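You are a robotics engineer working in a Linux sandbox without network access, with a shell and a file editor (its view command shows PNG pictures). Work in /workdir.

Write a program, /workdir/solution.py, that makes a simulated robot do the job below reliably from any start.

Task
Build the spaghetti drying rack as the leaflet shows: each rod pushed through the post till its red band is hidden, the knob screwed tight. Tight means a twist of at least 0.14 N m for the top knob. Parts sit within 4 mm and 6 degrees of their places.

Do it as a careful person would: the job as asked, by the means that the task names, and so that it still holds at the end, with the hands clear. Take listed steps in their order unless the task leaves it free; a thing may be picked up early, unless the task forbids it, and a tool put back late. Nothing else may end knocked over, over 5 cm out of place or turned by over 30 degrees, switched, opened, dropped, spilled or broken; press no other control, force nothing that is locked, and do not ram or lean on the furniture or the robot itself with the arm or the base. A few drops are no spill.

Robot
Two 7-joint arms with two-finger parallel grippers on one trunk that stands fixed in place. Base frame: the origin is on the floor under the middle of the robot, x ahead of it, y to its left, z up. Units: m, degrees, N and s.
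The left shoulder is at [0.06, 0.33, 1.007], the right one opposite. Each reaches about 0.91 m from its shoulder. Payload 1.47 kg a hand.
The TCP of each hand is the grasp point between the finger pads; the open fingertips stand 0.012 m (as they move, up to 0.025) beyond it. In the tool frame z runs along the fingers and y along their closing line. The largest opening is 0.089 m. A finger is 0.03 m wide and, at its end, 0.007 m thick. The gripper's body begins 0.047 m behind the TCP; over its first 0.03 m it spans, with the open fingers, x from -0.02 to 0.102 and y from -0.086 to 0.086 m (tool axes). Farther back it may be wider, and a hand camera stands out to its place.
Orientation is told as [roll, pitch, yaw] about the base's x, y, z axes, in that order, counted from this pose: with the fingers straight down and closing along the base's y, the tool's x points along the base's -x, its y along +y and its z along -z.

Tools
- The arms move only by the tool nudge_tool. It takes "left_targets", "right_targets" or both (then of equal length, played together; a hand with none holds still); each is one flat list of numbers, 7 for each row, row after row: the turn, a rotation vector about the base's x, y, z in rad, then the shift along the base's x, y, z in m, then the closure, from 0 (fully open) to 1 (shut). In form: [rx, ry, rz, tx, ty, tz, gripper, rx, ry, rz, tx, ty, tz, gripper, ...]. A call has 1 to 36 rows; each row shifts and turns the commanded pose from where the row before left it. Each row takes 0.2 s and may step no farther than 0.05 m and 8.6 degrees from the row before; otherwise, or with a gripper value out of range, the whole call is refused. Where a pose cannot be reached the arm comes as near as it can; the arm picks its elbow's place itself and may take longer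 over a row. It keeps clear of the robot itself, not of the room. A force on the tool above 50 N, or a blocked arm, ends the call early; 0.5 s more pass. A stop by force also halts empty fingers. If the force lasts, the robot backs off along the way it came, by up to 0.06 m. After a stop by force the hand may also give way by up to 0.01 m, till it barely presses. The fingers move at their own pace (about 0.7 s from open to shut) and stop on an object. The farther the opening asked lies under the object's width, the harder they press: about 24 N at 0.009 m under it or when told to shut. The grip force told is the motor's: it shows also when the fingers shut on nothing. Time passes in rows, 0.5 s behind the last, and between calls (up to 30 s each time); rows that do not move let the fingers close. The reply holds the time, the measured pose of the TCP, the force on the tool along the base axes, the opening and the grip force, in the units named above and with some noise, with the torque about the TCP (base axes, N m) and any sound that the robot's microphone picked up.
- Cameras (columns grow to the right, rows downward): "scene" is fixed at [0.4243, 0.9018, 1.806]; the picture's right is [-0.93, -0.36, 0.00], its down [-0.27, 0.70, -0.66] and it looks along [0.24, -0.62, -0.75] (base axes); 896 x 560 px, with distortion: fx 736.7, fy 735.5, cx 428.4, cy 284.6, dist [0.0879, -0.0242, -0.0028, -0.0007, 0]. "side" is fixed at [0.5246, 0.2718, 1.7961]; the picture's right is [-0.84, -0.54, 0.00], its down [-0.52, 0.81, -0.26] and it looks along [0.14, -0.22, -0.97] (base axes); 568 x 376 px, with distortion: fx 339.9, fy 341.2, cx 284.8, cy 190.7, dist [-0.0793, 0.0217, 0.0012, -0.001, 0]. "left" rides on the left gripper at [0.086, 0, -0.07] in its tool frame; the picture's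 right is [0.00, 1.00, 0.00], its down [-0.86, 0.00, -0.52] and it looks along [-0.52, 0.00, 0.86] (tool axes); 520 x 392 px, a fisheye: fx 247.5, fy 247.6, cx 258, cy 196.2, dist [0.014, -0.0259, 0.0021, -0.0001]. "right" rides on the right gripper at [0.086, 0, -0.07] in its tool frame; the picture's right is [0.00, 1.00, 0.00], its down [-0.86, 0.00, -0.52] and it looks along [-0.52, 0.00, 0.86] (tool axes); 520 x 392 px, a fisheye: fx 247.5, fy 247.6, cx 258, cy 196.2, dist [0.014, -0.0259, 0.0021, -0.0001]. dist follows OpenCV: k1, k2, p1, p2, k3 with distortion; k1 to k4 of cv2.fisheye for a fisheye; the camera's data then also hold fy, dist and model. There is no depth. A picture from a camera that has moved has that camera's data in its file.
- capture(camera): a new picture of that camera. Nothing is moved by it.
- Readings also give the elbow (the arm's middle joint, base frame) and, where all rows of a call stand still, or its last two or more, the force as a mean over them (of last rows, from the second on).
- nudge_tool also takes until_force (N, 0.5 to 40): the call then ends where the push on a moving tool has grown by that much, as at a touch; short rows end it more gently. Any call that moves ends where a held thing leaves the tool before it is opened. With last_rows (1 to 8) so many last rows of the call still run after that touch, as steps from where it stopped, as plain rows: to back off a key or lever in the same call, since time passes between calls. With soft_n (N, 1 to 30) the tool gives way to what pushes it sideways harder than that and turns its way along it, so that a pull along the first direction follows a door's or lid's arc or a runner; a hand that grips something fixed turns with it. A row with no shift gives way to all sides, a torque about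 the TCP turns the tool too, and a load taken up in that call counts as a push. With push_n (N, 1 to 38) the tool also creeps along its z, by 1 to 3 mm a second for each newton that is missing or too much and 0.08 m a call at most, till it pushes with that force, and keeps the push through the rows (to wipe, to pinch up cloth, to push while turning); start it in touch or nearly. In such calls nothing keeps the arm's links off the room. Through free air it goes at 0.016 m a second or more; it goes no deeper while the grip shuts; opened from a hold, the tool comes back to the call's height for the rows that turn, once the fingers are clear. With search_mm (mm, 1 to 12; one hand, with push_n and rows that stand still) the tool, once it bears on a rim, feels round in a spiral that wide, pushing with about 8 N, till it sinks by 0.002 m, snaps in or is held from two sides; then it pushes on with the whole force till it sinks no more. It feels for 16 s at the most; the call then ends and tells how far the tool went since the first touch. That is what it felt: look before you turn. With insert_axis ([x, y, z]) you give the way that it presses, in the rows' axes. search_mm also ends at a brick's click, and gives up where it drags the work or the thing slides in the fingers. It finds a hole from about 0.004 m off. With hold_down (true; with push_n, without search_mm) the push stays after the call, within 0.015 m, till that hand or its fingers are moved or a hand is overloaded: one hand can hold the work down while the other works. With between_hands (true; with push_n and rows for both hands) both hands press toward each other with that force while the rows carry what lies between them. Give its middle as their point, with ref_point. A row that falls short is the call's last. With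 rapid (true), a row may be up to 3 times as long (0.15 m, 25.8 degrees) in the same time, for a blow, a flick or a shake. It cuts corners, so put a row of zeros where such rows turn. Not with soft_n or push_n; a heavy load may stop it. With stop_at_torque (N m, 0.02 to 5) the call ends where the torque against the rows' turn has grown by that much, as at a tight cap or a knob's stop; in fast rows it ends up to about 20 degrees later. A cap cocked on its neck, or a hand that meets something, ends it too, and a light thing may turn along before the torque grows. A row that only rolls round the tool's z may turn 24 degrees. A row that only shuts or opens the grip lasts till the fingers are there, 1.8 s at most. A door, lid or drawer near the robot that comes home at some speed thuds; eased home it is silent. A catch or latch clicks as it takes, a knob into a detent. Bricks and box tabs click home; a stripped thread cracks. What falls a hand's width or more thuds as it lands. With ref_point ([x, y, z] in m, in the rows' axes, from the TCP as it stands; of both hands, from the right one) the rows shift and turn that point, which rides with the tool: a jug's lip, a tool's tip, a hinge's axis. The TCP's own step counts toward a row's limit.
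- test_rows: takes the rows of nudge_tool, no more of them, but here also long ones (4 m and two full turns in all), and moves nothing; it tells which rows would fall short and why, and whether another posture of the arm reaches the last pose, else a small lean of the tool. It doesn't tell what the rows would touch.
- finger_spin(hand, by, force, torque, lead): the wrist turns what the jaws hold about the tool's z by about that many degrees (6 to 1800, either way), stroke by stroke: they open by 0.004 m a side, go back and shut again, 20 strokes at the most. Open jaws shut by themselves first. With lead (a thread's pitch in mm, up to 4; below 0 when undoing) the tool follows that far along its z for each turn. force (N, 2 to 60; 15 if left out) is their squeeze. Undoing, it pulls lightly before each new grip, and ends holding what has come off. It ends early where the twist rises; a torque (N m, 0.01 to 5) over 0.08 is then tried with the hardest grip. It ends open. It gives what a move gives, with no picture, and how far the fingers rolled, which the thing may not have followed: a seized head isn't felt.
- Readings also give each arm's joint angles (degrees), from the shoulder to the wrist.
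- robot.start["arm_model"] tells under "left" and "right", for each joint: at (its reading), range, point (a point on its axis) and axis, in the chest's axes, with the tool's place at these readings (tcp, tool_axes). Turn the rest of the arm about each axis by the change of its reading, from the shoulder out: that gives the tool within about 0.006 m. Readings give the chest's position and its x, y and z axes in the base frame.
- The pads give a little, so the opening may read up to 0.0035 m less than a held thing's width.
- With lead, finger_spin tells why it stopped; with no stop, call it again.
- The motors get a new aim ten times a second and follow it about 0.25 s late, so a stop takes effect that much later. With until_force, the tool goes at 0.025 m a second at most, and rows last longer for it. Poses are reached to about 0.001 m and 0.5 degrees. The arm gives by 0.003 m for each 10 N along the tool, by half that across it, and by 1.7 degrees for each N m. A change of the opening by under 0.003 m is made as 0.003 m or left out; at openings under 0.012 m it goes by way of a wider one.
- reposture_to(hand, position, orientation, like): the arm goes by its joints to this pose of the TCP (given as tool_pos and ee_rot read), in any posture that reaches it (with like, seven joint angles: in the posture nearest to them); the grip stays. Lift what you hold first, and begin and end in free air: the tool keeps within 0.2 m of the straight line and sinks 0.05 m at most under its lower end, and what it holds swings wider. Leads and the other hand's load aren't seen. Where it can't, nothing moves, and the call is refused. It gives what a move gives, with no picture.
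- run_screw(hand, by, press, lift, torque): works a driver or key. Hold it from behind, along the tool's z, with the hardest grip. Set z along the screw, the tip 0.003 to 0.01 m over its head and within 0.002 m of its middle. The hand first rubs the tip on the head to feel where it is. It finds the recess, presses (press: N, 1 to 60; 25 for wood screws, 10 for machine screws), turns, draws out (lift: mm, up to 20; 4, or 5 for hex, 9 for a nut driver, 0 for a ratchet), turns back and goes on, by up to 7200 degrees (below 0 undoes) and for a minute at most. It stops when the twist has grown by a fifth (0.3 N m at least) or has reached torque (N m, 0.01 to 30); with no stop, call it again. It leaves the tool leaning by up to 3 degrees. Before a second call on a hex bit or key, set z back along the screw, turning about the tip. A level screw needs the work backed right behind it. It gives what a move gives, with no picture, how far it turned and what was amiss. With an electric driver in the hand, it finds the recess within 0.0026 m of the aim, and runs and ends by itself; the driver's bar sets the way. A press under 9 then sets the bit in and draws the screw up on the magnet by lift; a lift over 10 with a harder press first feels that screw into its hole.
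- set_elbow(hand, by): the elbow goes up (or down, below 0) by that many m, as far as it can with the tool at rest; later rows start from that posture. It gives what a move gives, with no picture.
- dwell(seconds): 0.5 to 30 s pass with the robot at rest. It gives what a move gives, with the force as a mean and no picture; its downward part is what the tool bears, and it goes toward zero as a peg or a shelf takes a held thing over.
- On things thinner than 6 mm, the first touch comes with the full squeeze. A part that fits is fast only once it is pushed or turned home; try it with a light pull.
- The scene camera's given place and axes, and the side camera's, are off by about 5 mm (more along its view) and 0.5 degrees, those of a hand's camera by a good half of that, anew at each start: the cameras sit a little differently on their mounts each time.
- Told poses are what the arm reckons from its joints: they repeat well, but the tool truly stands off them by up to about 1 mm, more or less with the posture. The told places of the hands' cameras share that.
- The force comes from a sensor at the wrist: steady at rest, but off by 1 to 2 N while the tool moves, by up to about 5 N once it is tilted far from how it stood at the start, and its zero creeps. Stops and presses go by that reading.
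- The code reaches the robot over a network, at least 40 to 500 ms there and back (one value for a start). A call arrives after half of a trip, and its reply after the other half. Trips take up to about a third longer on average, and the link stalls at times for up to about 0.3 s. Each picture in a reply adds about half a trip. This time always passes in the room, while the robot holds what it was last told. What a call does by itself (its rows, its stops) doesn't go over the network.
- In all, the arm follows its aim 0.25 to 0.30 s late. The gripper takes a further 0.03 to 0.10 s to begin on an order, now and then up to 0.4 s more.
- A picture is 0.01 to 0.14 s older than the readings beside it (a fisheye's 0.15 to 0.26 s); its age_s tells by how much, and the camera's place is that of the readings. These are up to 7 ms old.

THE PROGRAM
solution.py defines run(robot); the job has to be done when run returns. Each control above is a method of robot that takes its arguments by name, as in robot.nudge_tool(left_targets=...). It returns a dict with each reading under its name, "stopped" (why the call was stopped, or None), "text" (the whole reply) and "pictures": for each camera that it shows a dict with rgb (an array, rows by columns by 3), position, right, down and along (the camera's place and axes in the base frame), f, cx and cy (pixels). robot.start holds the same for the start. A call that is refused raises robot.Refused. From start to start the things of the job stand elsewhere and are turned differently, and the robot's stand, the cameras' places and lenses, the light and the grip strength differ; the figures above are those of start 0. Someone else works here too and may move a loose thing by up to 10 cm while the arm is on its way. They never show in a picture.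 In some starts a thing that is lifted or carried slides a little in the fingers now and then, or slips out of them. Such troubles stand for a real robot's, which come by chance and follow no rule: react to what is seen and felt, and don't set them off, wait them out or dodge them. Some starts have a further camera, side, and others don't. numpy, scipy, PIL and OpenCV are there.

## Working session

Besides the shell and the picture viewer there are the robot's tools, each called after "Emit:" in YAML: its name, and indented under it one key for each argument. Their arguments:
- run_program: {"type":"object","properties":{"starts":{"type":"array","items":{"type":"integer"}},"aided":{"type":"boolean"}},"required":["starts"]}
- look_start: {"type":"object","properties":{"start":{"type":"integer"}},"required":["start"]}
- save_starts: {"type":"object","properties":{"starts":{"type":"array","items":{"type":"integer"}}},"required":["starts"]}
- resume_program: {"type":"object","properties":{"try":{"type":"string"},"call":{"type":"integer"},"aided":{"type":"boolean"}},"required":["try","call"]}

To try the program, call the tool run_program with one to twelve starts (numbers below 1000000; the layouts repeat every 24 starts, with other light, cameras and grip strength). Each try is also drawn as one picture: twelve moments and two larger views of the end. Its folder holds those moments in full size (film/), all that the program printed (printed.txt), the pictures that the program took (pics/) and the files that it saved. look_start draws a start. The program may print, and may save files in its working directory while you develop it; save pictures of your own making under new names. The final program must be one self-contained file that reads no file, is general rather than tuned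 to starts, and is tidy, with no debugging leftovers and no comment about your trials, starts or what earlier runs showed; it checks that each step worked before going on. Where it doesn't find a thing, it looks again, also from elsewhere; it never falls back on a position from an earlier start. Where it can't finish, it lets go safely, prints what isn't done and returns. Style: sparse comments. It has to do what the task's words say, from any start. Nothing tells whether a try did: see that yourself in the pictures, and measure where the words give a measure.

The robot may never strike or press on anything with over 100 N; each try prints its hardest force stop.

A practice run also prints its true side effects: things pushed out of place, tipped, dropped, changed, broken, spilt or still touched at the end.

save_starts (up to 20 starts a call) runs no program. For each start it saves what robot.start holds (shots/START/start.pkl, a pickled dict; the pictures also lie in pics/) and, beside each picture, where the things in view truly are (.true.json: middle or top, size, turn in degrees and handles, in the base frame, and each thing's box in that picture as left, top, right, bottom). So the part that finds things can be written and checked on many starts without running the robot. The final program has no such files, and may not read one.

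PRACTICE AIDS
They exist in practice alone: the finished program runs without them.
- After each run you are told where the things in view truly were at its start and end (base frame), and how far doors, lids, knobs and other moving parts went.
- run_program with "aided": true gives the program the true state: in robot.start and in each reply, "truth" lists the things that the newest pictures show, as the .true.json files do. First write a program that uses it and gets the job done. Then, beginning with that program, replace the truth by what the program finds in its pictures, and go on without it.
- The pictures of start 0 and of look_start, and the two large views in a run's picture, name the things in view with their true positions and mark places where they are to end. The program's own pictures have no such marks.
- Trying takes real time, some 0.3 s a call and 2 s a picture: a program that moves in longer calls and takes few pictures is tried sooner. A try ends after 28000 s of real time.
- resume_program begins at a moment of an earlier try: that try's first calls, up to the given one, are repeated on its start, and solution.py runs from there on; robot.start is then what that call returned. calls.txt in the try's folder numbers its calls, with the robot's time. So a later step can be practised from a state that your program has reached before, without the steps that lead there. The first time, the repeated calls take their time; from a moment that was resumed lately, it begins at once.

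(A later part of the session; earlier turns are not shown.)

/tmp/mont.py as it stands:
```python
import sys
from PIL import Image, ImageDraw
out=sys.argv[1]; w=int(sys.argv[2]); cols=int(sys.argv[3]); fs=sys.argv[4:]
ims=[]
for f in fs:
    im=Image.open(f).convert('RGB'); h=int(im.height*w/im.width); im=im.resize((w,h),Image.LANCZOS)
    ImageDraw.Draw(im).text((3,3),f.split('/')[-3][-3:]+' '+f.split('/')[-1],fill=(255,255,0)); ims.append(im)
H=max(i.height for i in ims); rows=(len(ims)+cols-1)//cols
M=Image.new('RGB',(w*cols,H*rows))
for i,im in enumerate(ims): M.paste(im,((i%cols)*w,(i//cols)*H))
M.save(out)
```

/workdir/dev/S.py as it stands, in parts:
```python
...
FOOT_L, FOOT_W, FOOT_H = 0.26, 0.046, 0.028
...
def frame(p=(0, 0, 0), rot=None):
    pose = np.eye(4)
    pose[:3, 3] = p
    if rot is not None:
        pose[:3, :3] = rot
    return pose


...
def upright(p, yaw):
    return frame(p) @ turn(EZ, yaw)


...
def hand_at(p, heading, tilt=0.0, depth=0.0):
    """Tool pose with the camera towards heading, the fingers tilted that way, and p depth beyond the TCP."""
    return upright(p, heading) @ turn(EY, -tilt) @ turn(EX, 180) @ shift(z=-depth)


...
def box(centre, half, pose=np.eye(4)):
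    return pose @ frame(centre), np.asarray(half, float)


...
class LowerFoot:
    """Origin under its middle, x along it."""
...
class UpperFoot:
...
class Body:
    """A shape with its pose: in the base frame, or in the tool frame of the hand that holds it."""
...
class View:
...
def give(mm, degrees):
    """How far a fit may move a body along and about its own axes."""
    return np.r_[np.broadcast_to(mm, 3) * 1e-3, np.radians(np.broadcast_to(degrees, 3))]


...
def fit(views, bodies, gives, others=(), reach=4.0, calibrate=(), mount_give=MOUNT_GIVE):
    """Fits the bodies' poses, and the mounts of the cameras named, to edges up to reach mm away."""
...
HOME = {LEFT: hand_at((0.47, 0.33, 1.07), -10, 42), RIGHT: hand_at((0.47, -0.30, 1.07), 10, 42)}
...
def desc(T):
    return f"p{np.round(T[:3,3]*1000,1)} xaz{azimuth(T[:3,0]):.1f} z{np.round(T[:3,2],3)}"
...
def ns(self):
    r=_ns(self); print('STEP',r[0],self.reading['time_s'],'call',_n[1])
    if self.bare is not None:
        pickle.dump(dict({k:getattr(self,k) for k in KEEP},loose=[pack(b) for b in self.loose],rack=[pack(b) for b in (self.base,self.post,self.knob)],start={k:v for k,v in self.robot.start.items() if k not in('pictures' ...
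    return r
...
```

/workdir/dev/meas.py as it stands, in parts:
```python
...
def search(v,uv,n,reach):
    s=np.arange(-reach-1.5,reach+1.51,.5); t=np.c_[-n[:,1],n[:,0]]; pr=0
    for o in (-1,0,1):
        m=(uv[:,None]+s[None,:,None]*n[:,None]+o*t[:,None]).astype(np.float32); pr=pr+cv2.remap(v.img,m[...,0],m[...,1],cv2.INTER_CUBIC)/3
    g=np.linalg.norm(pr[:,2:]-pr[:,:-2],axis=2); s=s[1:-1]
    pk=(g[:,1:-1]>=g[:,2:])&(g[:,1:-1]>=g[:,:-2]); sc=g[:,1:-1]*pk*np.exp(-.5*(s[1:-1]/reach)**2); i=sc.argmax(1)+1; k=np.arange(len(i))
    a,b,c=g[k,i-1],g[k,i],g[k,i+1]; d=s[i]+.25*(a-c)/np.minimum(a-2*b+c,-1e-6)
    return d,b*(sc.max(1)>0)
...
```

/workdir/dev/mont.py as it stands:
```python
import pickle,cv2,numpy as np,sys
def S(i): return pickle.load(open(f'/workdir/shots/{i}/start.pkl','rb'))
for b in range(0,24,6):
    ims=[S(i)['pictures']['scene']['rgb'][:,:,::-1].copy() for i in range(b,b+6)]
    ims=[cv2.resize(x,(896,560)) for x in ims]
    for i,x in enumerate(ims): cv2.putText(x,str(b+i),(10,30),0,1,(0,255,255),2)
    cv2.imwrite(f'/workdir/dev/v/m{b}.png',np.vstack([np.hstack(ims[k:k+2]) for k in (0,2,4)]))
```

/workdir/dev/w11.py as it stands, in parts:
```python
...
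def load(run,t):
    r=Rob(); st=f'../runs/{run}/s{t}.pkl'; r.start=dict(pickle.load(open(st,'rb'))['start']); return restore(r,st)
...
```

```bash
cd /workdir; python3 - <<'E'
import re,glob,numpy as np
from collections import Counter
n=Counter()
for f in sorted(glob.glob('runs/0[34][0-9]_start*/log.txt')):
    for l in open(f,errors='ignore'):
        m=re.search(r'hold (.*?) ([\d.]+) moved \[(.*?)\]mm \[(.*?)\]deg',l)
        if m:
            t=np.array(m[3].split(),float); r=np.array(m[4].split(),float); n[m[1]]+=1
            if (m[1]=='knob' and (np.linalg.norm(t)>2.5 or np.linalg.norm(r[:2])>6)) or (m[1]!='rod' and m[1]!='knob' and np.linalg.norm(t)>4): print(f[5:17],l.strip()[:110])
print(n)
E
grep -n "KNOB_PROFILE\|KNOB_R,\|KNOB_H" src/a_geom.py; grep -n "def stud_offset" -A26 src/d_find.py
```

```text
030_start132 v347 hold knob 0.66 moved [ 1.7  0.  -2.2]mm [ 0.1 -0.9  0. ]deg err [0, 1, 0] w0.0336
030_start134 v140 hold knob 0.69 moved [ 2.9 -1.1 -2.6]mm [-2.7 -3.6 -0. ]deg err [2, 2, 1] w0.0336
030_start140 v29 hold knob 0.88 moved [-0.8  0.8  1.6]mm [-0.9  7.4  0.5]deg err [1, -1, -1] w0.0336
030_start142 v130 hold knob 0.82 moved [-0.3 -2.5  0.8]mm [0.1 0.5 0. ]deg err [-1, 2, -1] w0.0335
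033_start146 v142 hold knob 0.75 moved [ 1.7 -0.  -2.1]mm [ 0.1 -0.8  0. ]deg err ? w0.0338
034_start161 v20 hold knob 0.71 moved [-6.5  1.1  9.5]mm [-0.4  1.1  0.1]deg err ? w0.0336
034_start161 v21 hold knob 0.79 moved [ 6.2  0.3 -8.6]mm [ 0.4 -1.9  0.9]deg err ? w0.0336
034_start174 v151 hold knob 0.72 moved [-0.8 -2.1  1.5]mm [ 0.1 -2.1  0. ]deg err ? w0.0336
034_start174 v153 hold knob 0.65 moved [ 3.6 -0.6 -3.5]mm [-1.7 -5.  -0.4]deg err ? w0.0336
034_start175 v156 hold knob 0.73 moved [ 1.3  0.2 -2.2]mm [0.  0.3 0. ]deg err ? w0.0335
035_start159 v14 hold knob 0.78 moved [-1.5  1.3  1.8]mm [ 3.1 -0.9 -0.3]deg err ? w0.0336
035_start161 v20 hold knob 0.70 moved [-7.9  0.5  9.8]mm [ -0.2 -11.7  -0.1]deg err ? w0.0336
035_start161 v21 hold knob 0.80 moved [ 4.3 -0.  -9.5]mm [ 0.5 10.4  1.4]deg err ? w0.0336
035_start174 v14 hold knob 0.76 moved [-0.9 -2.2  1. ]mm [ 0.3 -1.7  0.1]deg err ? w0.0331
036_start161 v77 hold knob 0.68 moved [-6.5 -3.3  2.9]mm [ 0.9 -0.9  1.2]deg err [7, -3, 0] w0.0344
037_start162 v15 hold knob 0.89 moved [-2.6  1.1  3.2]mm [-0.5  2.  -0.9]deg err ? w0.0372
038_start203 v152 hold knob 0.65 moved [ 4.8 -1.2 -4.3]mm [-3.2 -8.2 -0.4]deg err ? w0.0336
038_start204 v14 hold knob 0.85 moved [-0.2 -0.1  3. ]mm [-0.2 -1.  -0. ]deg err ? w0.0336
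038_start208 v165 hold knob 0.64 moved [ 3.2  0.2 -1.1]mm [ 2.  -4.4  0.6]deg err ? w0.0337
038_start209 v20 hold knob 0.73 moved [-6.2 -1.6  8.7]mm [  0.2 -11.3   0.4]deg err ? w0.0336
038_start211 v166 hold knob 0.71 moved [ 3.1 -0.5 -2.2]mm [-3.  -3.9 -0.2]deg err ? w0.0337
038_start212 v29 hold knob 0.62 moved [-6.   0.4  9.6]mm [0.2 1.1 0.5]deg err ? w0.0335
038_start212 v30 hold knob 0.80 moved [ 6.9  0.2 -9.9]mm [-0.7 -1.3 -1.3]deg err ? w0.0335
043_start207 v157 hold knob 0.71 moved [ 1.9  0.  -1.7]mm [ 0.2 -0.5  0. ]deg err [1, -1, 0] w0.0337
043_start214 v165 hold knob 0.70 moved [ 2.7  0.9 -2.4]mm [ 2.6 -4.3  0.3]deg err [1, -3, 0] w0.0336
043_start215 v146 hold knob 0.76 moved [ 1.5  0.3 -2.2]mm [ 0.2 -1.1  0. ]deg err [0, -1, 1] w0.034
044_start220 v137 hold knob 0.62 moved [ 1.8  0.2 -2.1]mm [ 0.2  0.4 -0. ]deg err [-1, -2, 0] w0.0339
044_start222 v176 hold knob 0.64 moved [ 2.1 -0.  -2.2]mm [ 0.1 -1.   0. ]deg err [1, 0, -1] w0.0336
044_start224 v27 hold knob 0.55 moved [-5.8  2.5  8.7]mm [  0.7 -12.5   0.3]deg err [-10, 6, -4] w0.0336
044_start224 v28 hold knob 0.77 moved [ 3.9  0.2 -9.5]mm [-0.2 10.7 -1.3]deg err [-2, 0, -4] w0.0336
044_start224 v234 hold knob 0.70 moved [-1.3  1.8  1.6]mm [-0.1 -1.4 -0. ]deg err [-5, -1, -3] w0.0336
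044_start224 v249 hold knob 0.66 moved [-1.3  2.2  1.2]mm [-0.2 -2.1 -0. ]deg err [-5, -2, -2] w0.0336
044_start228 v162 hold knob 0.66 moved [ 4.1  0.1 -3.3]mm [-0.3 -6.8 -0.1]deg err [4, 0, 0] w0.0336
044_start233 v20 hold knob 0.66 moved [-7.3  0.3 12. ]mm [-0.   3.8  0.3]deg err [-8, 7, -7] w0.0336
044_start233 v21 hold knob 0.81 moved [ 7.3  0.1 -8.5]mm [-0.2 -6.  -0.5]deg err [1, -1, -1] w0.0336
045_start224 v20 hold knob 0.71 moved [-1.2  2.2  0.2]mm [-0.4 -0.8  0.1]deg err [-1, -2, -2] w0.0336
045_start224 v187 hold knob 0.65 moved [-1.2  1.9  1.2]mm [-0.2 -1.8 -0. ]deg err [-5, -1, -1] w0.0336
045_start229 v158 hold knob 0.62 moved [ 1.7  0.2 -1.9]mm [ 0.3 -3.1  0. ]deg err [0, 0, -1] w0.0336
045_start230 v156 hold knob 0.83 moved [-1.5 -2.2  0.8]mm [-2.8  0.7  0.3]deg err [-3, -2, -2] w0.034
045_start234 v20 hold knob 0.55 moved [-4.9  0.1  7.4]mm [-0.6 -0.4 -1.1]deg err [-5, 6, -3] w0.0336
045_start236 v15 hold knob 0.73 moved [-2.3 -0.1 -2.2]mm [-0.1 -0.1  0.1]deg err [1, -1, -1] w0.0332
046_start260 v40 hold upper foot 0.97 moved [ 2.  -0.7 15.5]mm [ 0.1 -1.2  0.2]deg err [0, 0, -1] w0.0459
048_start272 v20 hold knob 0.61 moved [-6.2  0.8  9.2]mm [  0.  -11.8   0.5]deg err [-7, 6, -4] w0.0336
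Counter({'rod': 3325, 'knob': 842, 'post': 373, 'upper foot': 245, 'lower foot': 221})
17:KNOB_R, NECK_R, BORE_R, KNOB_H = 0.0168, 0.013, 0.003, 0.037
18:KNOB_PROFILE = [(NECK_R, 0.0), (NECK_R, 0.015), (KNOB_R, 0.0185), (KNOB_R, 0.032), (0.012, KNOB_H)]
225:def stud_offset(view, post, knob, known):
226-    """The way from the knob's mouth to the stud's tip; only its part across the sight is sure."""
227-    top = stub_at(view, Stub(POST_R, 0.04, WOOD), post.pose @ shift(z=POST_H), known)
228-    neck = stub_at(view, Stub(NECK_R, 0.013, RED), knob.world(view.tools) @ turn(EX, 180), known)
229-    return apply(top.pose, STUD_H * EZ) - neck.at
230-
231-
232-def tenon_error(views, post, feet):
233-    """How much farther the mortise lies from the held post's tip than their poses say."""
234-    slopes, errors = [np.diag((1 / 4, 1 / 4, 1 / 1.5))], [np.zeros(3)]
235-    for view in views:
236-        pose = post.world(view.tools)
237-        sight = unit(feet.at + FOOT_H * EZ - view.pose[:3, 3])
238-        across = unit(np.cross(EZ, sight))
239-        tenons = [Body(Tenon(), frame(up + aside) @ pose)
240-                  for up in along(EZ, 0.008) for aside in along(across, 0.006, 0.003)]
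241-        for tenon in tenons:
242-            fit([view], [tenon], [give(2, 0.3)], reach=2)
243-        tenon, cross = best_of(tenons), Body(feet.shape, feet.pose)
244-        fit([view], [cross], [give(4, 0.3)], [tenon], reach=5)
245-        fit([view], [cross], [give(2, 1)], [tenon], reach=1.5)
246-        if min(tenon.score, cross.score) > 0.6:
247-            error = apply(cross.pose - feet.pose, FOOT_H * EZ) - apply(tenon.pose - pose, -TENON_H * EZ)
248-            slopes.append(np.array([across / 0.3, np.cross(sight, across) / 0.9]))
249-            errors.append(slopes[-1] @ error)
250-    return np.linalg.lstsq(np.vstack(slopes), np.concatenate(errors), rcond=None)[0]
251-
```

```bash
cd /workdir; ls runs/047_start266/pics | grep scene | grep png | tr '\n' ' '; ls runs/047_start266/pics | grep png | grep -v scene | awk -F_ '$1>=50 && $1<=140' | tr '\n' ' '; P=runs/047_start266/pics; python3 /tmp/mont.py dev/v/a.png 590 3 $(ls $P/*scene.png | head -9)
```

```text
000_scene.png 006_scene.png 083_scene.png 1009_scene.png 1086_scene.png 1265_scene.png 1381_scene.png 1513_scene.png 1645_scene.png 1777_scene.png 1909_scene.png 2041_scene.png 2173_scene.png 2305_scene.png 2437_scene.png 259_scene.png 437_scene.png 629_scene.png 799_scene.png 976_scene.png 051_left.png 057_left.png 061_left.png 064_left.png 070_left.png 081_left.png 082_right.png 086_left.png 090_left.png 097_left.png 099_left.png 105_left.png 108_left.png 112_left.png 122_left.png 130_left.png 
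```

View /workdir/dev/v/a.png

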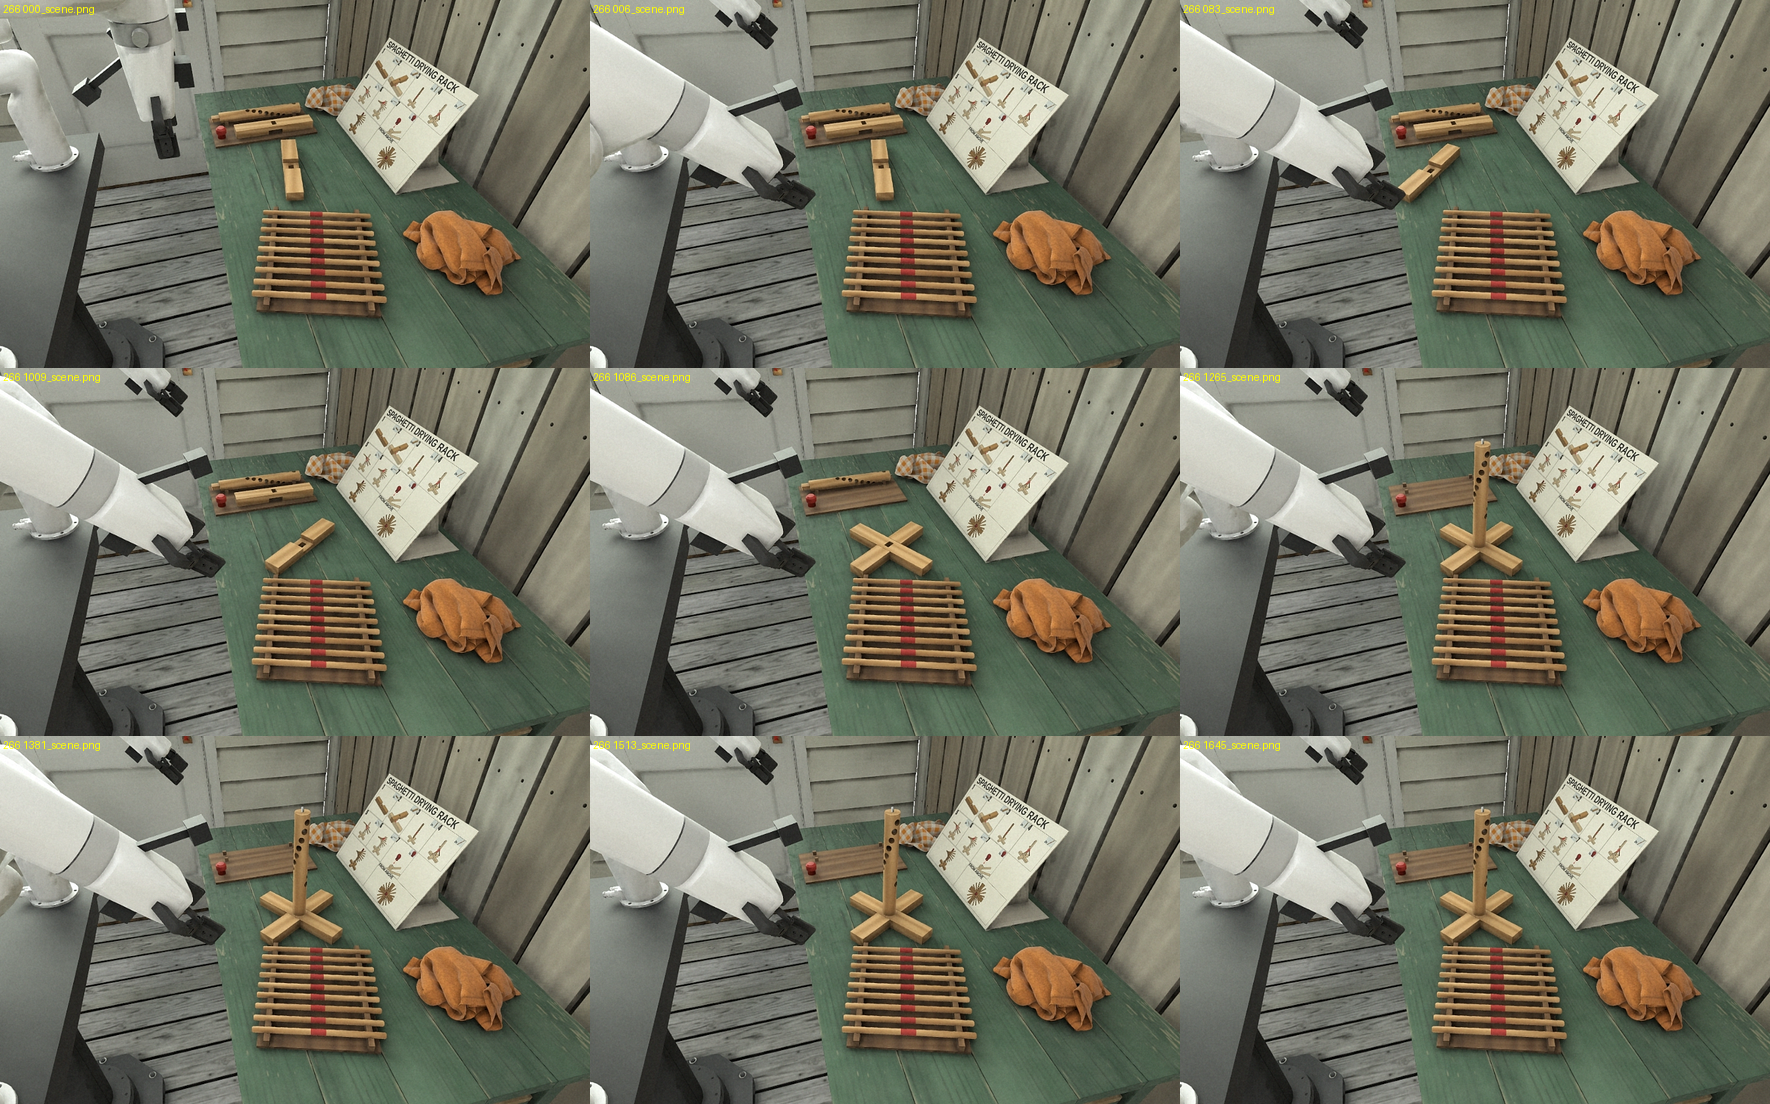

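```bash
cd /workdir; P=runs/047_start266/pics; ls $P | grep png | awk -F_ '$1>=140 && $1<=262' | tr '\n' ' '; python3 - <<'E'
from PIL import Image
P='/workdir/runs/047_start266/pics/'
M=Image.new('RGB',(1760,660+300))
for i,n in enumerate(['083','259','437','629','799','976']):
    M.paste(Image.open(P+n+'_scene.png').crop((290,130,520,360)).resize((293,293),Image.LANCZOS),(293*i,0))
for i,n in enumerate(['064','070','097','099','105','108','112','122']):
    M.paste(Image.open(P+n+'_left.png').resize((440,330),Image.LANCZOS),(440*(i%4),300+330*(i//4)))
M.save('/workdir/dev/v/a.png')
E
```

```text
141_left.png 155_left.png 165_left.png 174_left.png 182_left.png 189_left.png 197_left.png 210_left.png 216_left.png 230_left.png 238_left.png 257_left.png 258_right.png 259_scene.png 262_left.png 
```

View /workdir/dev/v/a.png

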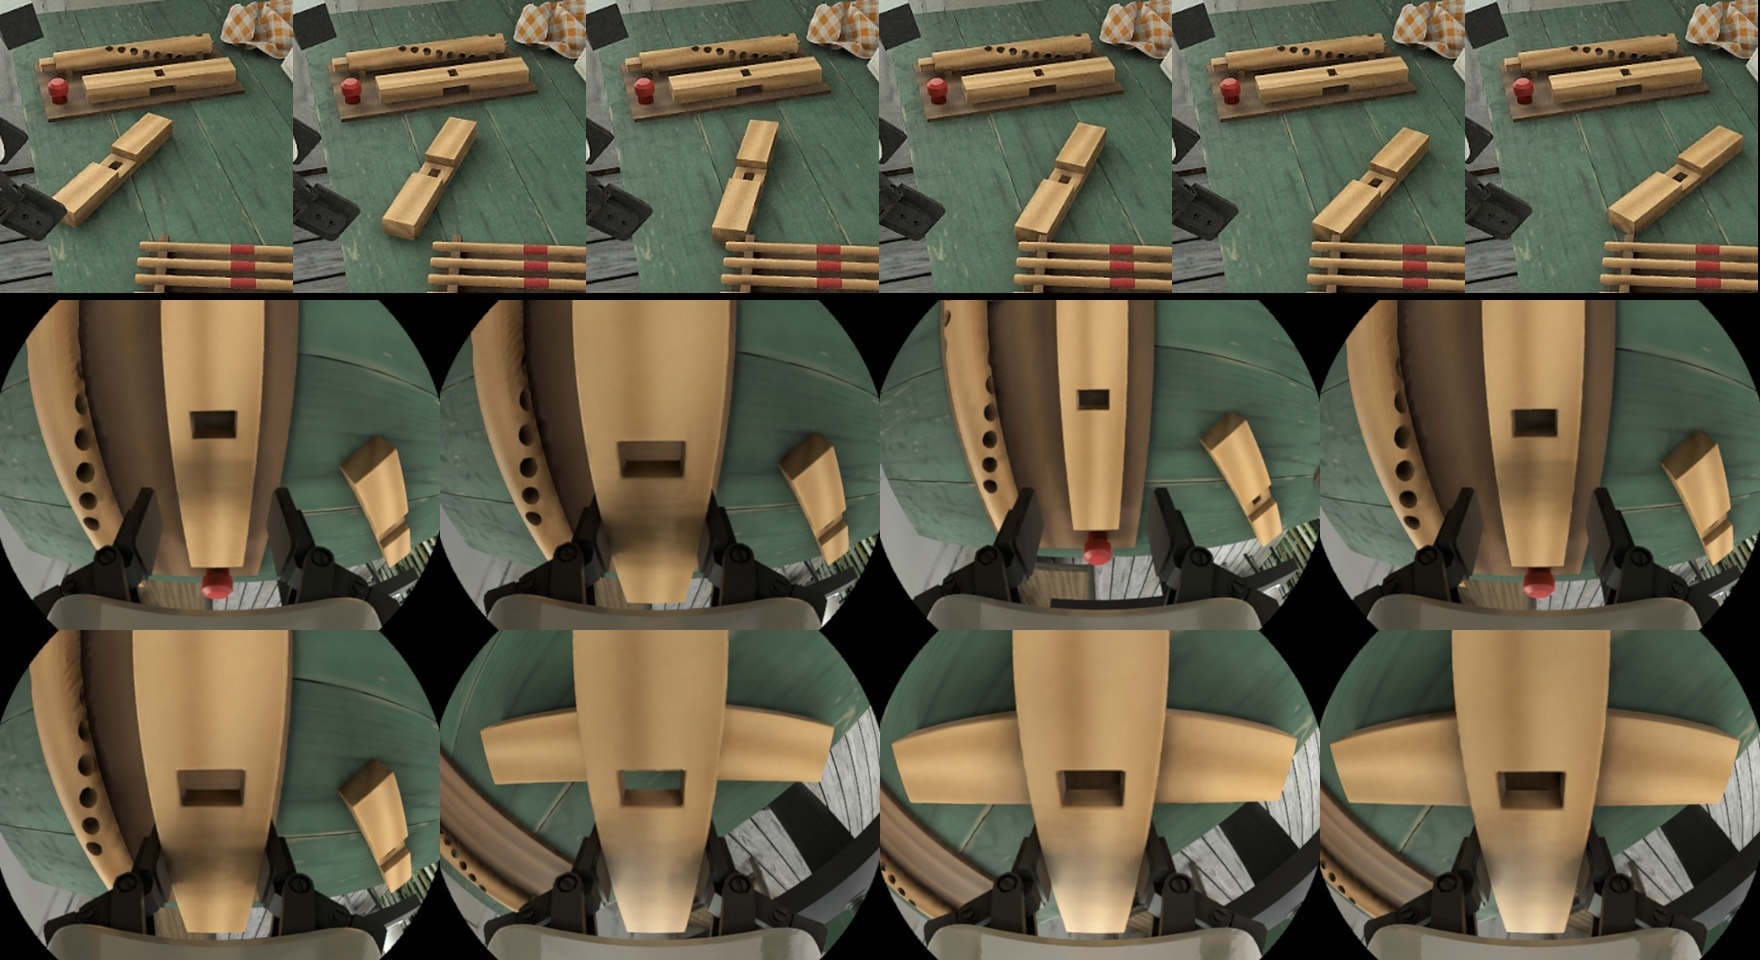

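```bash
cd /workdir; python3 - <<'E'
import json,glob,numpy as np
for run,lo,hi in (('047_start266',40,300),('048_start266',40,95)):
    print(run)
    for f in sorted(glob.glob(f'runs/{run}/pics/*_left.json')):
        n=int(f.split('/')[-1].split('_')[0])
        if lo<=n<=hi:
            j=json.load(open(f)); p=np.array(j['position']); r,d,a=[np.array(j[k]) for k in('right','down','along')]
            x=-0.857*d-0.515*a; z=-0.515*d+0.857*a
            print(n,np.round((p-0.086*x+0.07*z)*1000,1),round(np.degrees(np.arctan2(x[1],x[0])),1),np.round(z,3))
E
grep -a -A22 "STEP the upper foot" runs/048_start266/log.txt | cut -c1-170 | head -30
```

```text
047_start266
41 [712.2  59.5 800.7] 78.7 [-0.003 -0.009 -1.   ]
47 [712.2  60.1 805.5] 78.7 [-0.005 -0.011 -1.   ]
51 [570.1  83.8 808.3] 44.9 [-0.01   0.004 -1.   ]
57 [570.7  84.4 836.2] 44.9 [-0.003  0.001 -1.   ]
61 [679.3 328.1 850. ] 1.1 [ 0.002 -0.008 -1.   ]
64 [678.9 328.  809.2] 0.6 [-0.002 -0.009 -1.   ]
70 [678.2 328.3 814. ] 0.8 [-0.005 -0.008 -1.   ]
81 [ 470.1  330.4 1070.5] -10.2 [ 0.658 -0.115 -0.744]
86 [552.5 315.3 856.8] -0.2 [ 0.815 -0.002 -0.579]
90 [686.8 357.4 935.2] -55.2 [ 0.147 -0.211 -0.966]
97 [672.5 329.8 849. ] -0.0 [-0.001 -0.002 -1.   ]
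99 [674.7 331.2 805.4] 0.0 [-0.011 -0.    -1.   ]
105 [675.3 330.8 809.7] 0.0 [-0.014 -0.002 -1.   ]
108 [570.6 149.2 816.5] -45.1 [-0.     0.007 -1.   ]
112 [568.1 146.3 787.8] -44.6 [ 0.003 -0.001 -1.   ]
122 [568.5 142.5 786.3] -44.1 [ 0.002  0.018 -1.   ]
130 [570.1 140.  786. ] -43.6 [-0.001  0.016 -1.   ]
141 [572.5 137.6 786. ] -43.0 [-0.002  0.014 -1.   ]
155 [574.1 135.3 785.9] -42.6 [ 0.001  0.011 -1.   ]
165 [574.6 132.4 785.2] -41.1 [ 0.004  0.027 -1.   ]
174 [577.6 130.3 785.7] -40.3 [-0.001  0.023 -1.   ]
182 [579.1 127.5 785.5] -39.8 [-0.002  0.018 -1.   ]
189 [581.  124.9 785.7] -38.8 [ 0.002  0.016 -1.   ]
197 [583.1 122.5 785.5] -38.1 [-0.005  0.02  -1.   ]
210 [585.5 120.5 785.4] -37.3 [-0.006  0.022 -1.   ]
216 [587.8 117.5 785.2] -35.8 [-0.003  0.028 -0.999]
230 [590.3 114.7 785.5] -35.6 [-0.011  0.023 -1.   ]
238 [591.7 113.6 784.5] -34.4 [-0.006  0.024 -1.   ]
257 [ 469.7  330.4 1070.1] -10.4 [ 0.655 -0.116 -0.746]
262 [555.8 330.1 856.6] -0.2 [ 0.817 -0.001 -0.576]
265 [689.3 373.  935. ] -55.1 [ 0.147 -0.207 -0.967]
270 [516.2 301.1 856.4] -0.7 [ 0.818 -0.001 -0.575]
273 [649.8 344.  935.5] -55.3 [ 0.144 -0.208 -0.967]
289 [674.3 333.1 845.2] 0.7 [-0.007  0.005 -1.   ]
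291 [675.2 333.2 804.7] 0.6 [-0.012  0.004 -1.   ]
296 [675.1 333.1 809.3] 0.6 [-0.014  0.003 -1.   ]
299 [596.5 114.7 814.7] -33.7 [-0.006  0.003 -1.   ]
048_start266
40 [710.4  58.  842.6] 78.7 [ 0.006  0.005 -1.   ]
42 [711.7  59.8 800.6] 78.7 [ 0.004 -0.003 -1.   ]
48 [711.8  59.3 805.7] 78.5 [ 0.001 -0.009 -1.   ]
52 [570.2  84.1 807.5] 45.3 [-0.004 -0.005 -1.   ]
58 [569.8  84.  836.2] 45.2 [-0.003  0.003 -1.   ]
63 [678.9 328.9 849.8] 0.4 [-0.001 -0.007 -1.   ]
65 [678.8 328.8 809.3] 0.4 [-0.001 -0.007 -1.   ]
71 [678.6 328.6 814.4] 0.4 [-0.004 -0.007 -1.   ]
74 [570.4 147.1 816.3] -44.8 [-0.002  0.005 -1.   ]
77 [569.7 146.3 786. ] -44.8 [-0.002  0.005 -1.   ]
86 [570.3 146.3 846. ] -44.8 [-0.001  0.005 -1.   ]
91 [676.1 423.9 852.6] 0.9 [-0.003  0.002 -1.   ]
93 [675.8 424.2 812.2] 0.9 [-0.003  0.002 -1.   ]
STEP the upper foot 106.5 call 36
  v15 refit upper foot 0.99 [ 0.1 -0.2 -0.7]mm [ 0.  -0.  -0.1]deg err [2, -1, 0]
  v16 refit upper foot 0.99 [-0.2 -0.2  0.1]mm [0.  0.1 0. ]deg err [2, -2, 0]
  feel left 30 went 30.7 False F[-0.7 -0.3 -0.1]
  v17 hold upper foot 0.99 moved [-0.5 -0.5  0.1]mm [-0.1 -0.   0.4]deg err [1, -2, 1] w0.046
  v18 rack 0.92 [-0.4  0.2  0.2]mm [-0.  -0.   0.3]deg err [0, -1, 0]; 
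  v19 hold upper foot 0.99 moved [-0.5  0.1 -0.4]mm [-0.1  0.2  0. ]deg err [0, -2, 0] w0.046
  v19 rack 0.94 [-0.   0.1  0.3]mm [ 0.  -0.   0.1]deg err [0, -2, 1]; 
  feel left 22 went 16.4 True F[-0.9 -0.1 -1.8]
STEP the post 138.0 call 58
  v21 refit post 0.90 [ 0.3 -0.2  0.1]mm [ 0.2 -0.1  0.1]deg err [1, -1, 1]
  v22 refit post 0.89 [-0.2 -0.1 -0.2]mm [-0.  -0.   0.2]deg err [1, -1, 1]
  feel left 30 went 30.1 False F[-0.7  0.   0. ]
  v23 hold post 0.88 moved [-0.2 -0.3  0.3]mm [ 0.2  0.  -0.1]deg err [0, -1, 1] w0.0355
  v25 rack 0.93 [ 1.2  2.7 -0.2]mm [0.1 0.  0.1]deg err [0, 2, 0]; 
  v27 hold post 0.68 moved [ 0.5  0.3 -0.4]mm [-0.1 -0.1  0. ]deg err [0, 1, 4] w0.0355
  v27 rack 0.92 [ 0.1  0.2 -0.2]mm [ 0.1 -0.   0. ]deg err [0, 2, 0]; 
  feel left 34 went 22.7 True F[-1.3 -0.4 -0.6]
  feel left 11 went 0.2 True F[-1.  -0.6 -0.2]
  feel left 60 went 60.2 False F[-1.1 -0.2 -0.9]
  v31 rack 0.77 [ 0.5 -1.7 -0.2]mm [-0.   0.  -0.2]deg err [2, 1, 0]; 
Trouble with the post: the post does not stand in the feet.
  repose left True [-142, 43, 156, 117, -21, 60, 7] [-138, 44, 154, 116, -24, 62, 9]
```

```bash
cd /workdir; P=runs/047_start266/pics; Q=runs/048_start266/pics; python3 /tmp/mont.py dev/v/a.png 600 3 $Q/071_left.png $Q/074_left.png $Q/077_left.png $P/105_left.png $P/108_left.png $P/112_left.png; sed -n 95,135p runs/047_start266/calls.txt | tr '\n' ';'
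```

```text
95 180.8 s nudge_tool;96 182.0 s nudge_tool;97 183.4 s nudge_tool;98 184.8 s nudge_tool;99 186.8 s nudge_tool;100 188.3 s nudge_tool;101 189.7 s nudge_tool;102 190.9 s nudge_tool;103 191.3 s capture;104 192.6 s nudge_tool;105 194.5 s nudge_tool;106 196.2 s nudge_tool;107 197.6 s nudge_tool;108 198.8 s nudge_tool;109 200.0 s nudge_tool;110 200.3 s capture;111 201.8 s nudge_tool;112 203.2 s nudge_tool;113 204.6 s nudge_tool;114 206.0 s nudge_tool;115 208.0 s nudge_tool;116 209.7 s nudge_tool;117 211.1 s nudge_tool;118 212.3 s nudge_tool;119 213.5 s nudge_tool;120 213.8 s capture;121 215.1 s nudge_tool;122 216.5 s nudge_tool;123 217.9 s nudge_tool;124 219.3 s nudge_tool;125 220.7 s nudge_tool;126 222.1 s nudge_tool;127 223.5 s nudge_tool;128 225.3 s nudge_tool;129 226.9 s nudge_tool;130 228.2 s nudge_tool;131 229.4 s nudge_tool;132 230.6 s nudge_tool;133 231.0 s capture;134 232.3 s nudge_tool;135 233.7 s nudge_tool;
```

View /workdir/dev/v/a.png

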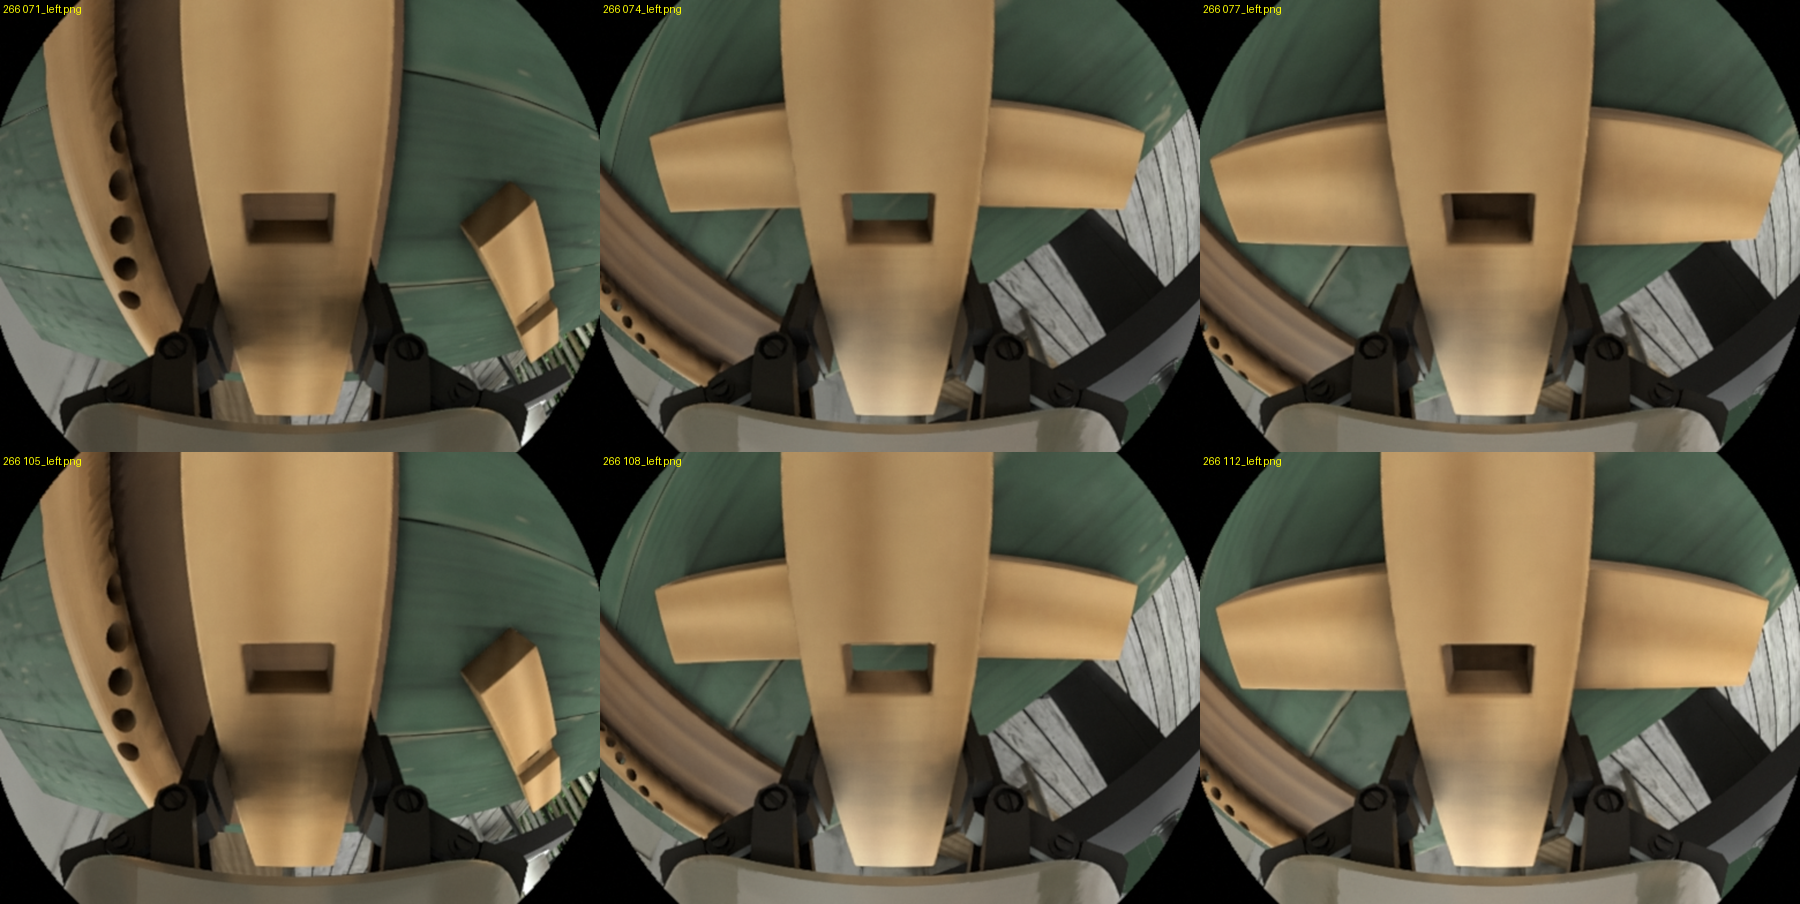

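```bash
cd /workdir/dev; cat > w30.py <<'E'
exec(open('S.py').read())
import json,glob
from PIL import Image
def pview(run,n,cam='left',w=0.046,mounts=None):
    f=f'../runs/{run}/pics/{n:03d}_{cam}'
    j=json.load(open(f+'.json')); j['rgb']=np.array(Image.open(f+'.png').convert('RGB'))
    r,d,a=[np.array(j[k]) for k in('right','down','along')]
    c,s=np.cos(np.radians(31)),np.sin(np.radians(31))
    x=-c*d-s*a; z=-s*d+c*a
    T=frame(np.array(j['position'])-0.086*x+0.07*z,Rotation.from_matrix(np.array([x,r,z]).T).as_matrix())
    tools=dict(HOME); tools[cam]=T
    return View(cam,j,tools,{LEFT:w,RIGHT:.089},mounts or {c:np.zeros(6) for c in(LEFT,RIGHT,'scene')})
if __name__=='__main__':
    M=pickle.load(open('../runs/048_start266/v017.pkl','rb'))['mounts']; print(M['left'])
    for run,ns in(('048_start266',(58,74,77)),('047_start266',(57,108,112,122,130))):
        for n in ns:
            v=pview(run,n,mounts=M,w=.046 if n>60 else .066)
            b=Body(LowerFoot(),upright(np.array([.604,.117,.74]),45))
            held=[Body(UpperFoot(),inv(hand_at((-0.045,0,FOOT_H-0.002),0,0)),LEFT)] if n>60 else []
            for r in(10,6,3,2): fit([v],[b],[give((5,5,5),(.3,.3,3))],held,reach=r)
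            print(run,n,desc(b.pose),round(b.score,2),json.load(open(f'../runs/{run}/pics/{n:03d}_left.json')).get('age_s'))
E
python3 w30.py; sed -n 52,80p ../runs/047_start266/calls.txt | tr '\n' ';'; cat ../runs/047_start266/pics/108_left.json | tr -d ' \n'; echo; cat ../runs/047_start266/pics/057_left.json | tr -d ' \n'; echo;  cat ../runs/048_start266/pics/074_left.json | tr -d ' \n'
```

```text
[ 0.0035  0.0023  0.0063 -0.0043 -0.0031  0.0047]
048_start266 58 p[601.9 114.3 739.8] xaz45.1 z[0.    0.001 1.   ] 0.96 0.216
048_start266 74 p[601.5 114.2 740.5] xaz45.4 z[-0.001  0.001  1.   ] 0.95 0.227
048_start266 77 p[601.4 114.  741. ] xaz45.4 z[-0.001  0.001  1.   ] 0.97 0.222
047_start266 57 p[602.5 114.7 739.7] xaz44.7 z[0.001 0.001 1.   ] 0.96 0.2
047_start266 108 p[601.  118.4 736.1] xaz45.2 z[ 0.    -0.001  1.   ] 0.99 0.227
047_start266 112 p[602.3 117.4 736.3] xaz45.5 z[ 0.001 -0.002  1.   ] 0.96 0.229
047_start266 122 p[604.1 115.7 736.4] xaz46.0 z[ 0.001 -0.002  1.   ] 0.96 0.211
047_start266 130 p[606.3 113.4 736.4] xaz46.7 z[ 0.001 -0.001  1.   ] 0.98 0.229
52 114.3 s capture;53 115.6 s nudge_tool;54 117.8 s nudge_tool;55 119.5 s nudge_tool;56 121.3 s nudge_tool;57 121.7 s capture;58 121.9 s test_rows;59 123.0 s nudge_tool;60 123.1 s test_rows;61 124.3 s nudge_tool;62 125.1 s nudge_tool;63 126.1 s nudge_tool;64 126.2 s test_rows;65 129.2 s nudge_tool;66 130.6 s nudge_tool;67 130.9 s capture;68 131.3 s capture;69 131.7 s capture;70 131.9 s test_rows;71 134.9 s nudge_tool;72 135.2 s capture;73 135.4 s test_rows;74 138.8 s nudge_tool;75 139.1 s capture;76 139.3 s test_rows;77 142.4 s nudge_tool;78 158.3 s test_rows;79 161.3 s nudge_tool;80 162.3 s nudge_tool;{"position":[0.6313,0.0879,0.8861],"right":[-0.708,-0.7062,-0.0047],"down":[-0.6052,0.6034,0.5192],"along":[-0.3637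,0.3704,-0.8546],"f":247.5,"cx":258.0,"cy":196.2,"fy":247.6,"dist":[0.014,-0.0259,0.0021,-0.0001],"model":"fisheye","age_s":0.227}
{"position":[0.6318,0.145,0.9061],"right":[0.7057,-0.7085,-0.0029],"down":[-0.606,-0.6056,0.5157],"along":[-0.3671,-0.3622,-0.8567],"f":247.5,"cx":258.0,"cy":196.2,"fy":247.6,"dist":[0.014,-0.0259,0.0021,-0.0001],"model":"fisheye","age_s":0.2}
{"position":[0.6316,0.0862,0.8858],"right":[-0.7043,-0.7099,-0.0023],"down":[-0.6074,0.6009,0.5196],"along":[-0.3675,0.3674,-0.8544],"f":247.5,"cx":258.0,"cy":196.2,"fy":247.6,"dist":[0.014,-0.0259,0.0021,-0.0001],"model":"fisheye","age_s":0.227}
```

```bash
cd /workdir/dev; ls ../runs/047_start266/pics | grep png | head -14 | tr '\n' ' '; cat > w31.py <<'E'
exec(open('w30.py').read().split("if __name__")[0])
def flow(a,b,box):
    A,B=[cv2.cvtColor(x,cv2.COLOR_RGB2GRAY).astype(np.float32)[box[1]:box[3],box[0]:box[2]] for x in(a,b)]
    s,r=cv2.phaseCorrelate(A,B,cv2.createHanningWindow(A.shape[::-1],cv2.CV_32F)); return np.round(s,2).tolist(),round(r,2)
run='047_start266'; P=f'../runs/{run}/pics/'
im=lambda n:np.array(Image.open(P+n+'.png').convert('RGB'))
for n in('083','259','1086'):
    print('scene',n,[flow(im('006_scene'),im(n+'_scene'),b) for b in((380,320,590,490),(520,60,720,290),(150,0,310,90),(200,230,340,330))])
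M=pickle.load(open('../runs/048_start266/v017.pkl','rb'))['mounts']
for cam,ns in(('left',(4,81,257,435)),('right',(5,82,258,436))):
    for n in ns:
        v=pview(run,n,cam,.089,M); print(cam,n,desc(v.tools[cam]),[flow(im(f'{ns[0]:03d}_{cam}'),v.rgb,b) for b in((190,20,330,120),(60,100,180,220),(340,100,460,220),(100,300,420,390))])
E
python3 w31.py
```

```text
000_left.png 000_right.png 000_scene.png 000_side.png 004_left.png 005_right.png 006_scene.png 010_left.png 014_left.png 018_left.png 024_right.png 027_right.png 031_right.png 039_left.png scene 083 [([-0.02, -0.06], 0.93), ([0.03, 0.0], 1.0), ([-0.45, -0.75], 0.89), ([0.19, -0.04], 1.02)]
scene 259 [([0.02, -0.04], 0.93), ([0.01, -0.0], 0.99), ([-0.8, -1.19], 0.92), ([0.21, -0.03], 1.01)]
scene 1086 [([-0.04, 0.02], 0.9), ([0.01, 0.0], 1.0), ([-1.18, -0.23], 0.96), ([-0.03, -0.38], 1.03)]
left 4 p[ 470.2  331.1 1070. ] xaz-10.1 z[ 0.659 -0.116 -0.744] [([0.0, 0.0], 1.0), ([0.0, 0.0], 1.0), ([0.0, 0.0], 1.0), ([0.0, 0.0], 1.0)]
left 81 p[ 470.   330.4 1070.5] xaz-10.2 z[ 0.658 -0.115 -0.744] [([-1.93, 2.64], 0.75), ([-1.61, 2.84], 0.93), ([-2.25, 1.33], 0.36), ([-0.52, 0.52], 0.88)]
left 257 p[ 469.7  330.4 1070.1] xaz-10.4 z[ 0.655 -0.116 -0.747] [([-3.06, 2.82], 0.7), ([-1.72, 3.41], 0.87), ([-2.68, -0.1], 0.29), ([0.2, 0.4], 0.87)]
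left 435 p[ 470.3  330.7 1069.7] xaz-9.8 z[ 0.657 -0.118 -0.744] [([-4.26, 4.33], 0.74), ([-2.6, 4.37], 0.87), ([-3.54, 1.54], 0.44), ([-0.87, 0.56], 0.71)]
right 5 p[ 469.5 -299.6 1069.6] xaz10.2 z[ 0.658  0.116 -0.744] [([-0.0, 0.0], 1.0), ([-0.0, -0.0], 1.0), ([0.0, 0.0], 1.0), ([-0.0, -0.0], 1.0)]
right 82 p[ 469.6 -300.  1069.7] xaz9.9 z[ 0.657  0.114 -0.746] [([-0.67, -0.31], 0.91), ([-0.45, 0.52], 0.43), ([-0.03, -1.23], 0.87), ([0.38, -0.14], 0.97)]
right 258 p[ 469.6 -300.  1069.7] xaz9.9 z[ 0.657  0.114 -0.746] [([-0.72, -0.24], 0.91), ([-0.57, 0.59], 0.24), ([0.01, -1.27], 0.87), ([0.36, -0.1], 0.98)]
right 436 p[ 469.2 -299.8 1069.7] xaz10.0 z[ 0.659  0.118 -0.743] [([0.18, 0.33], 0.91), ([1.53, 0.35], 0.21), ([0.73, -0.19], 0.92), ([0.83, 0.18], 0.92)]
```

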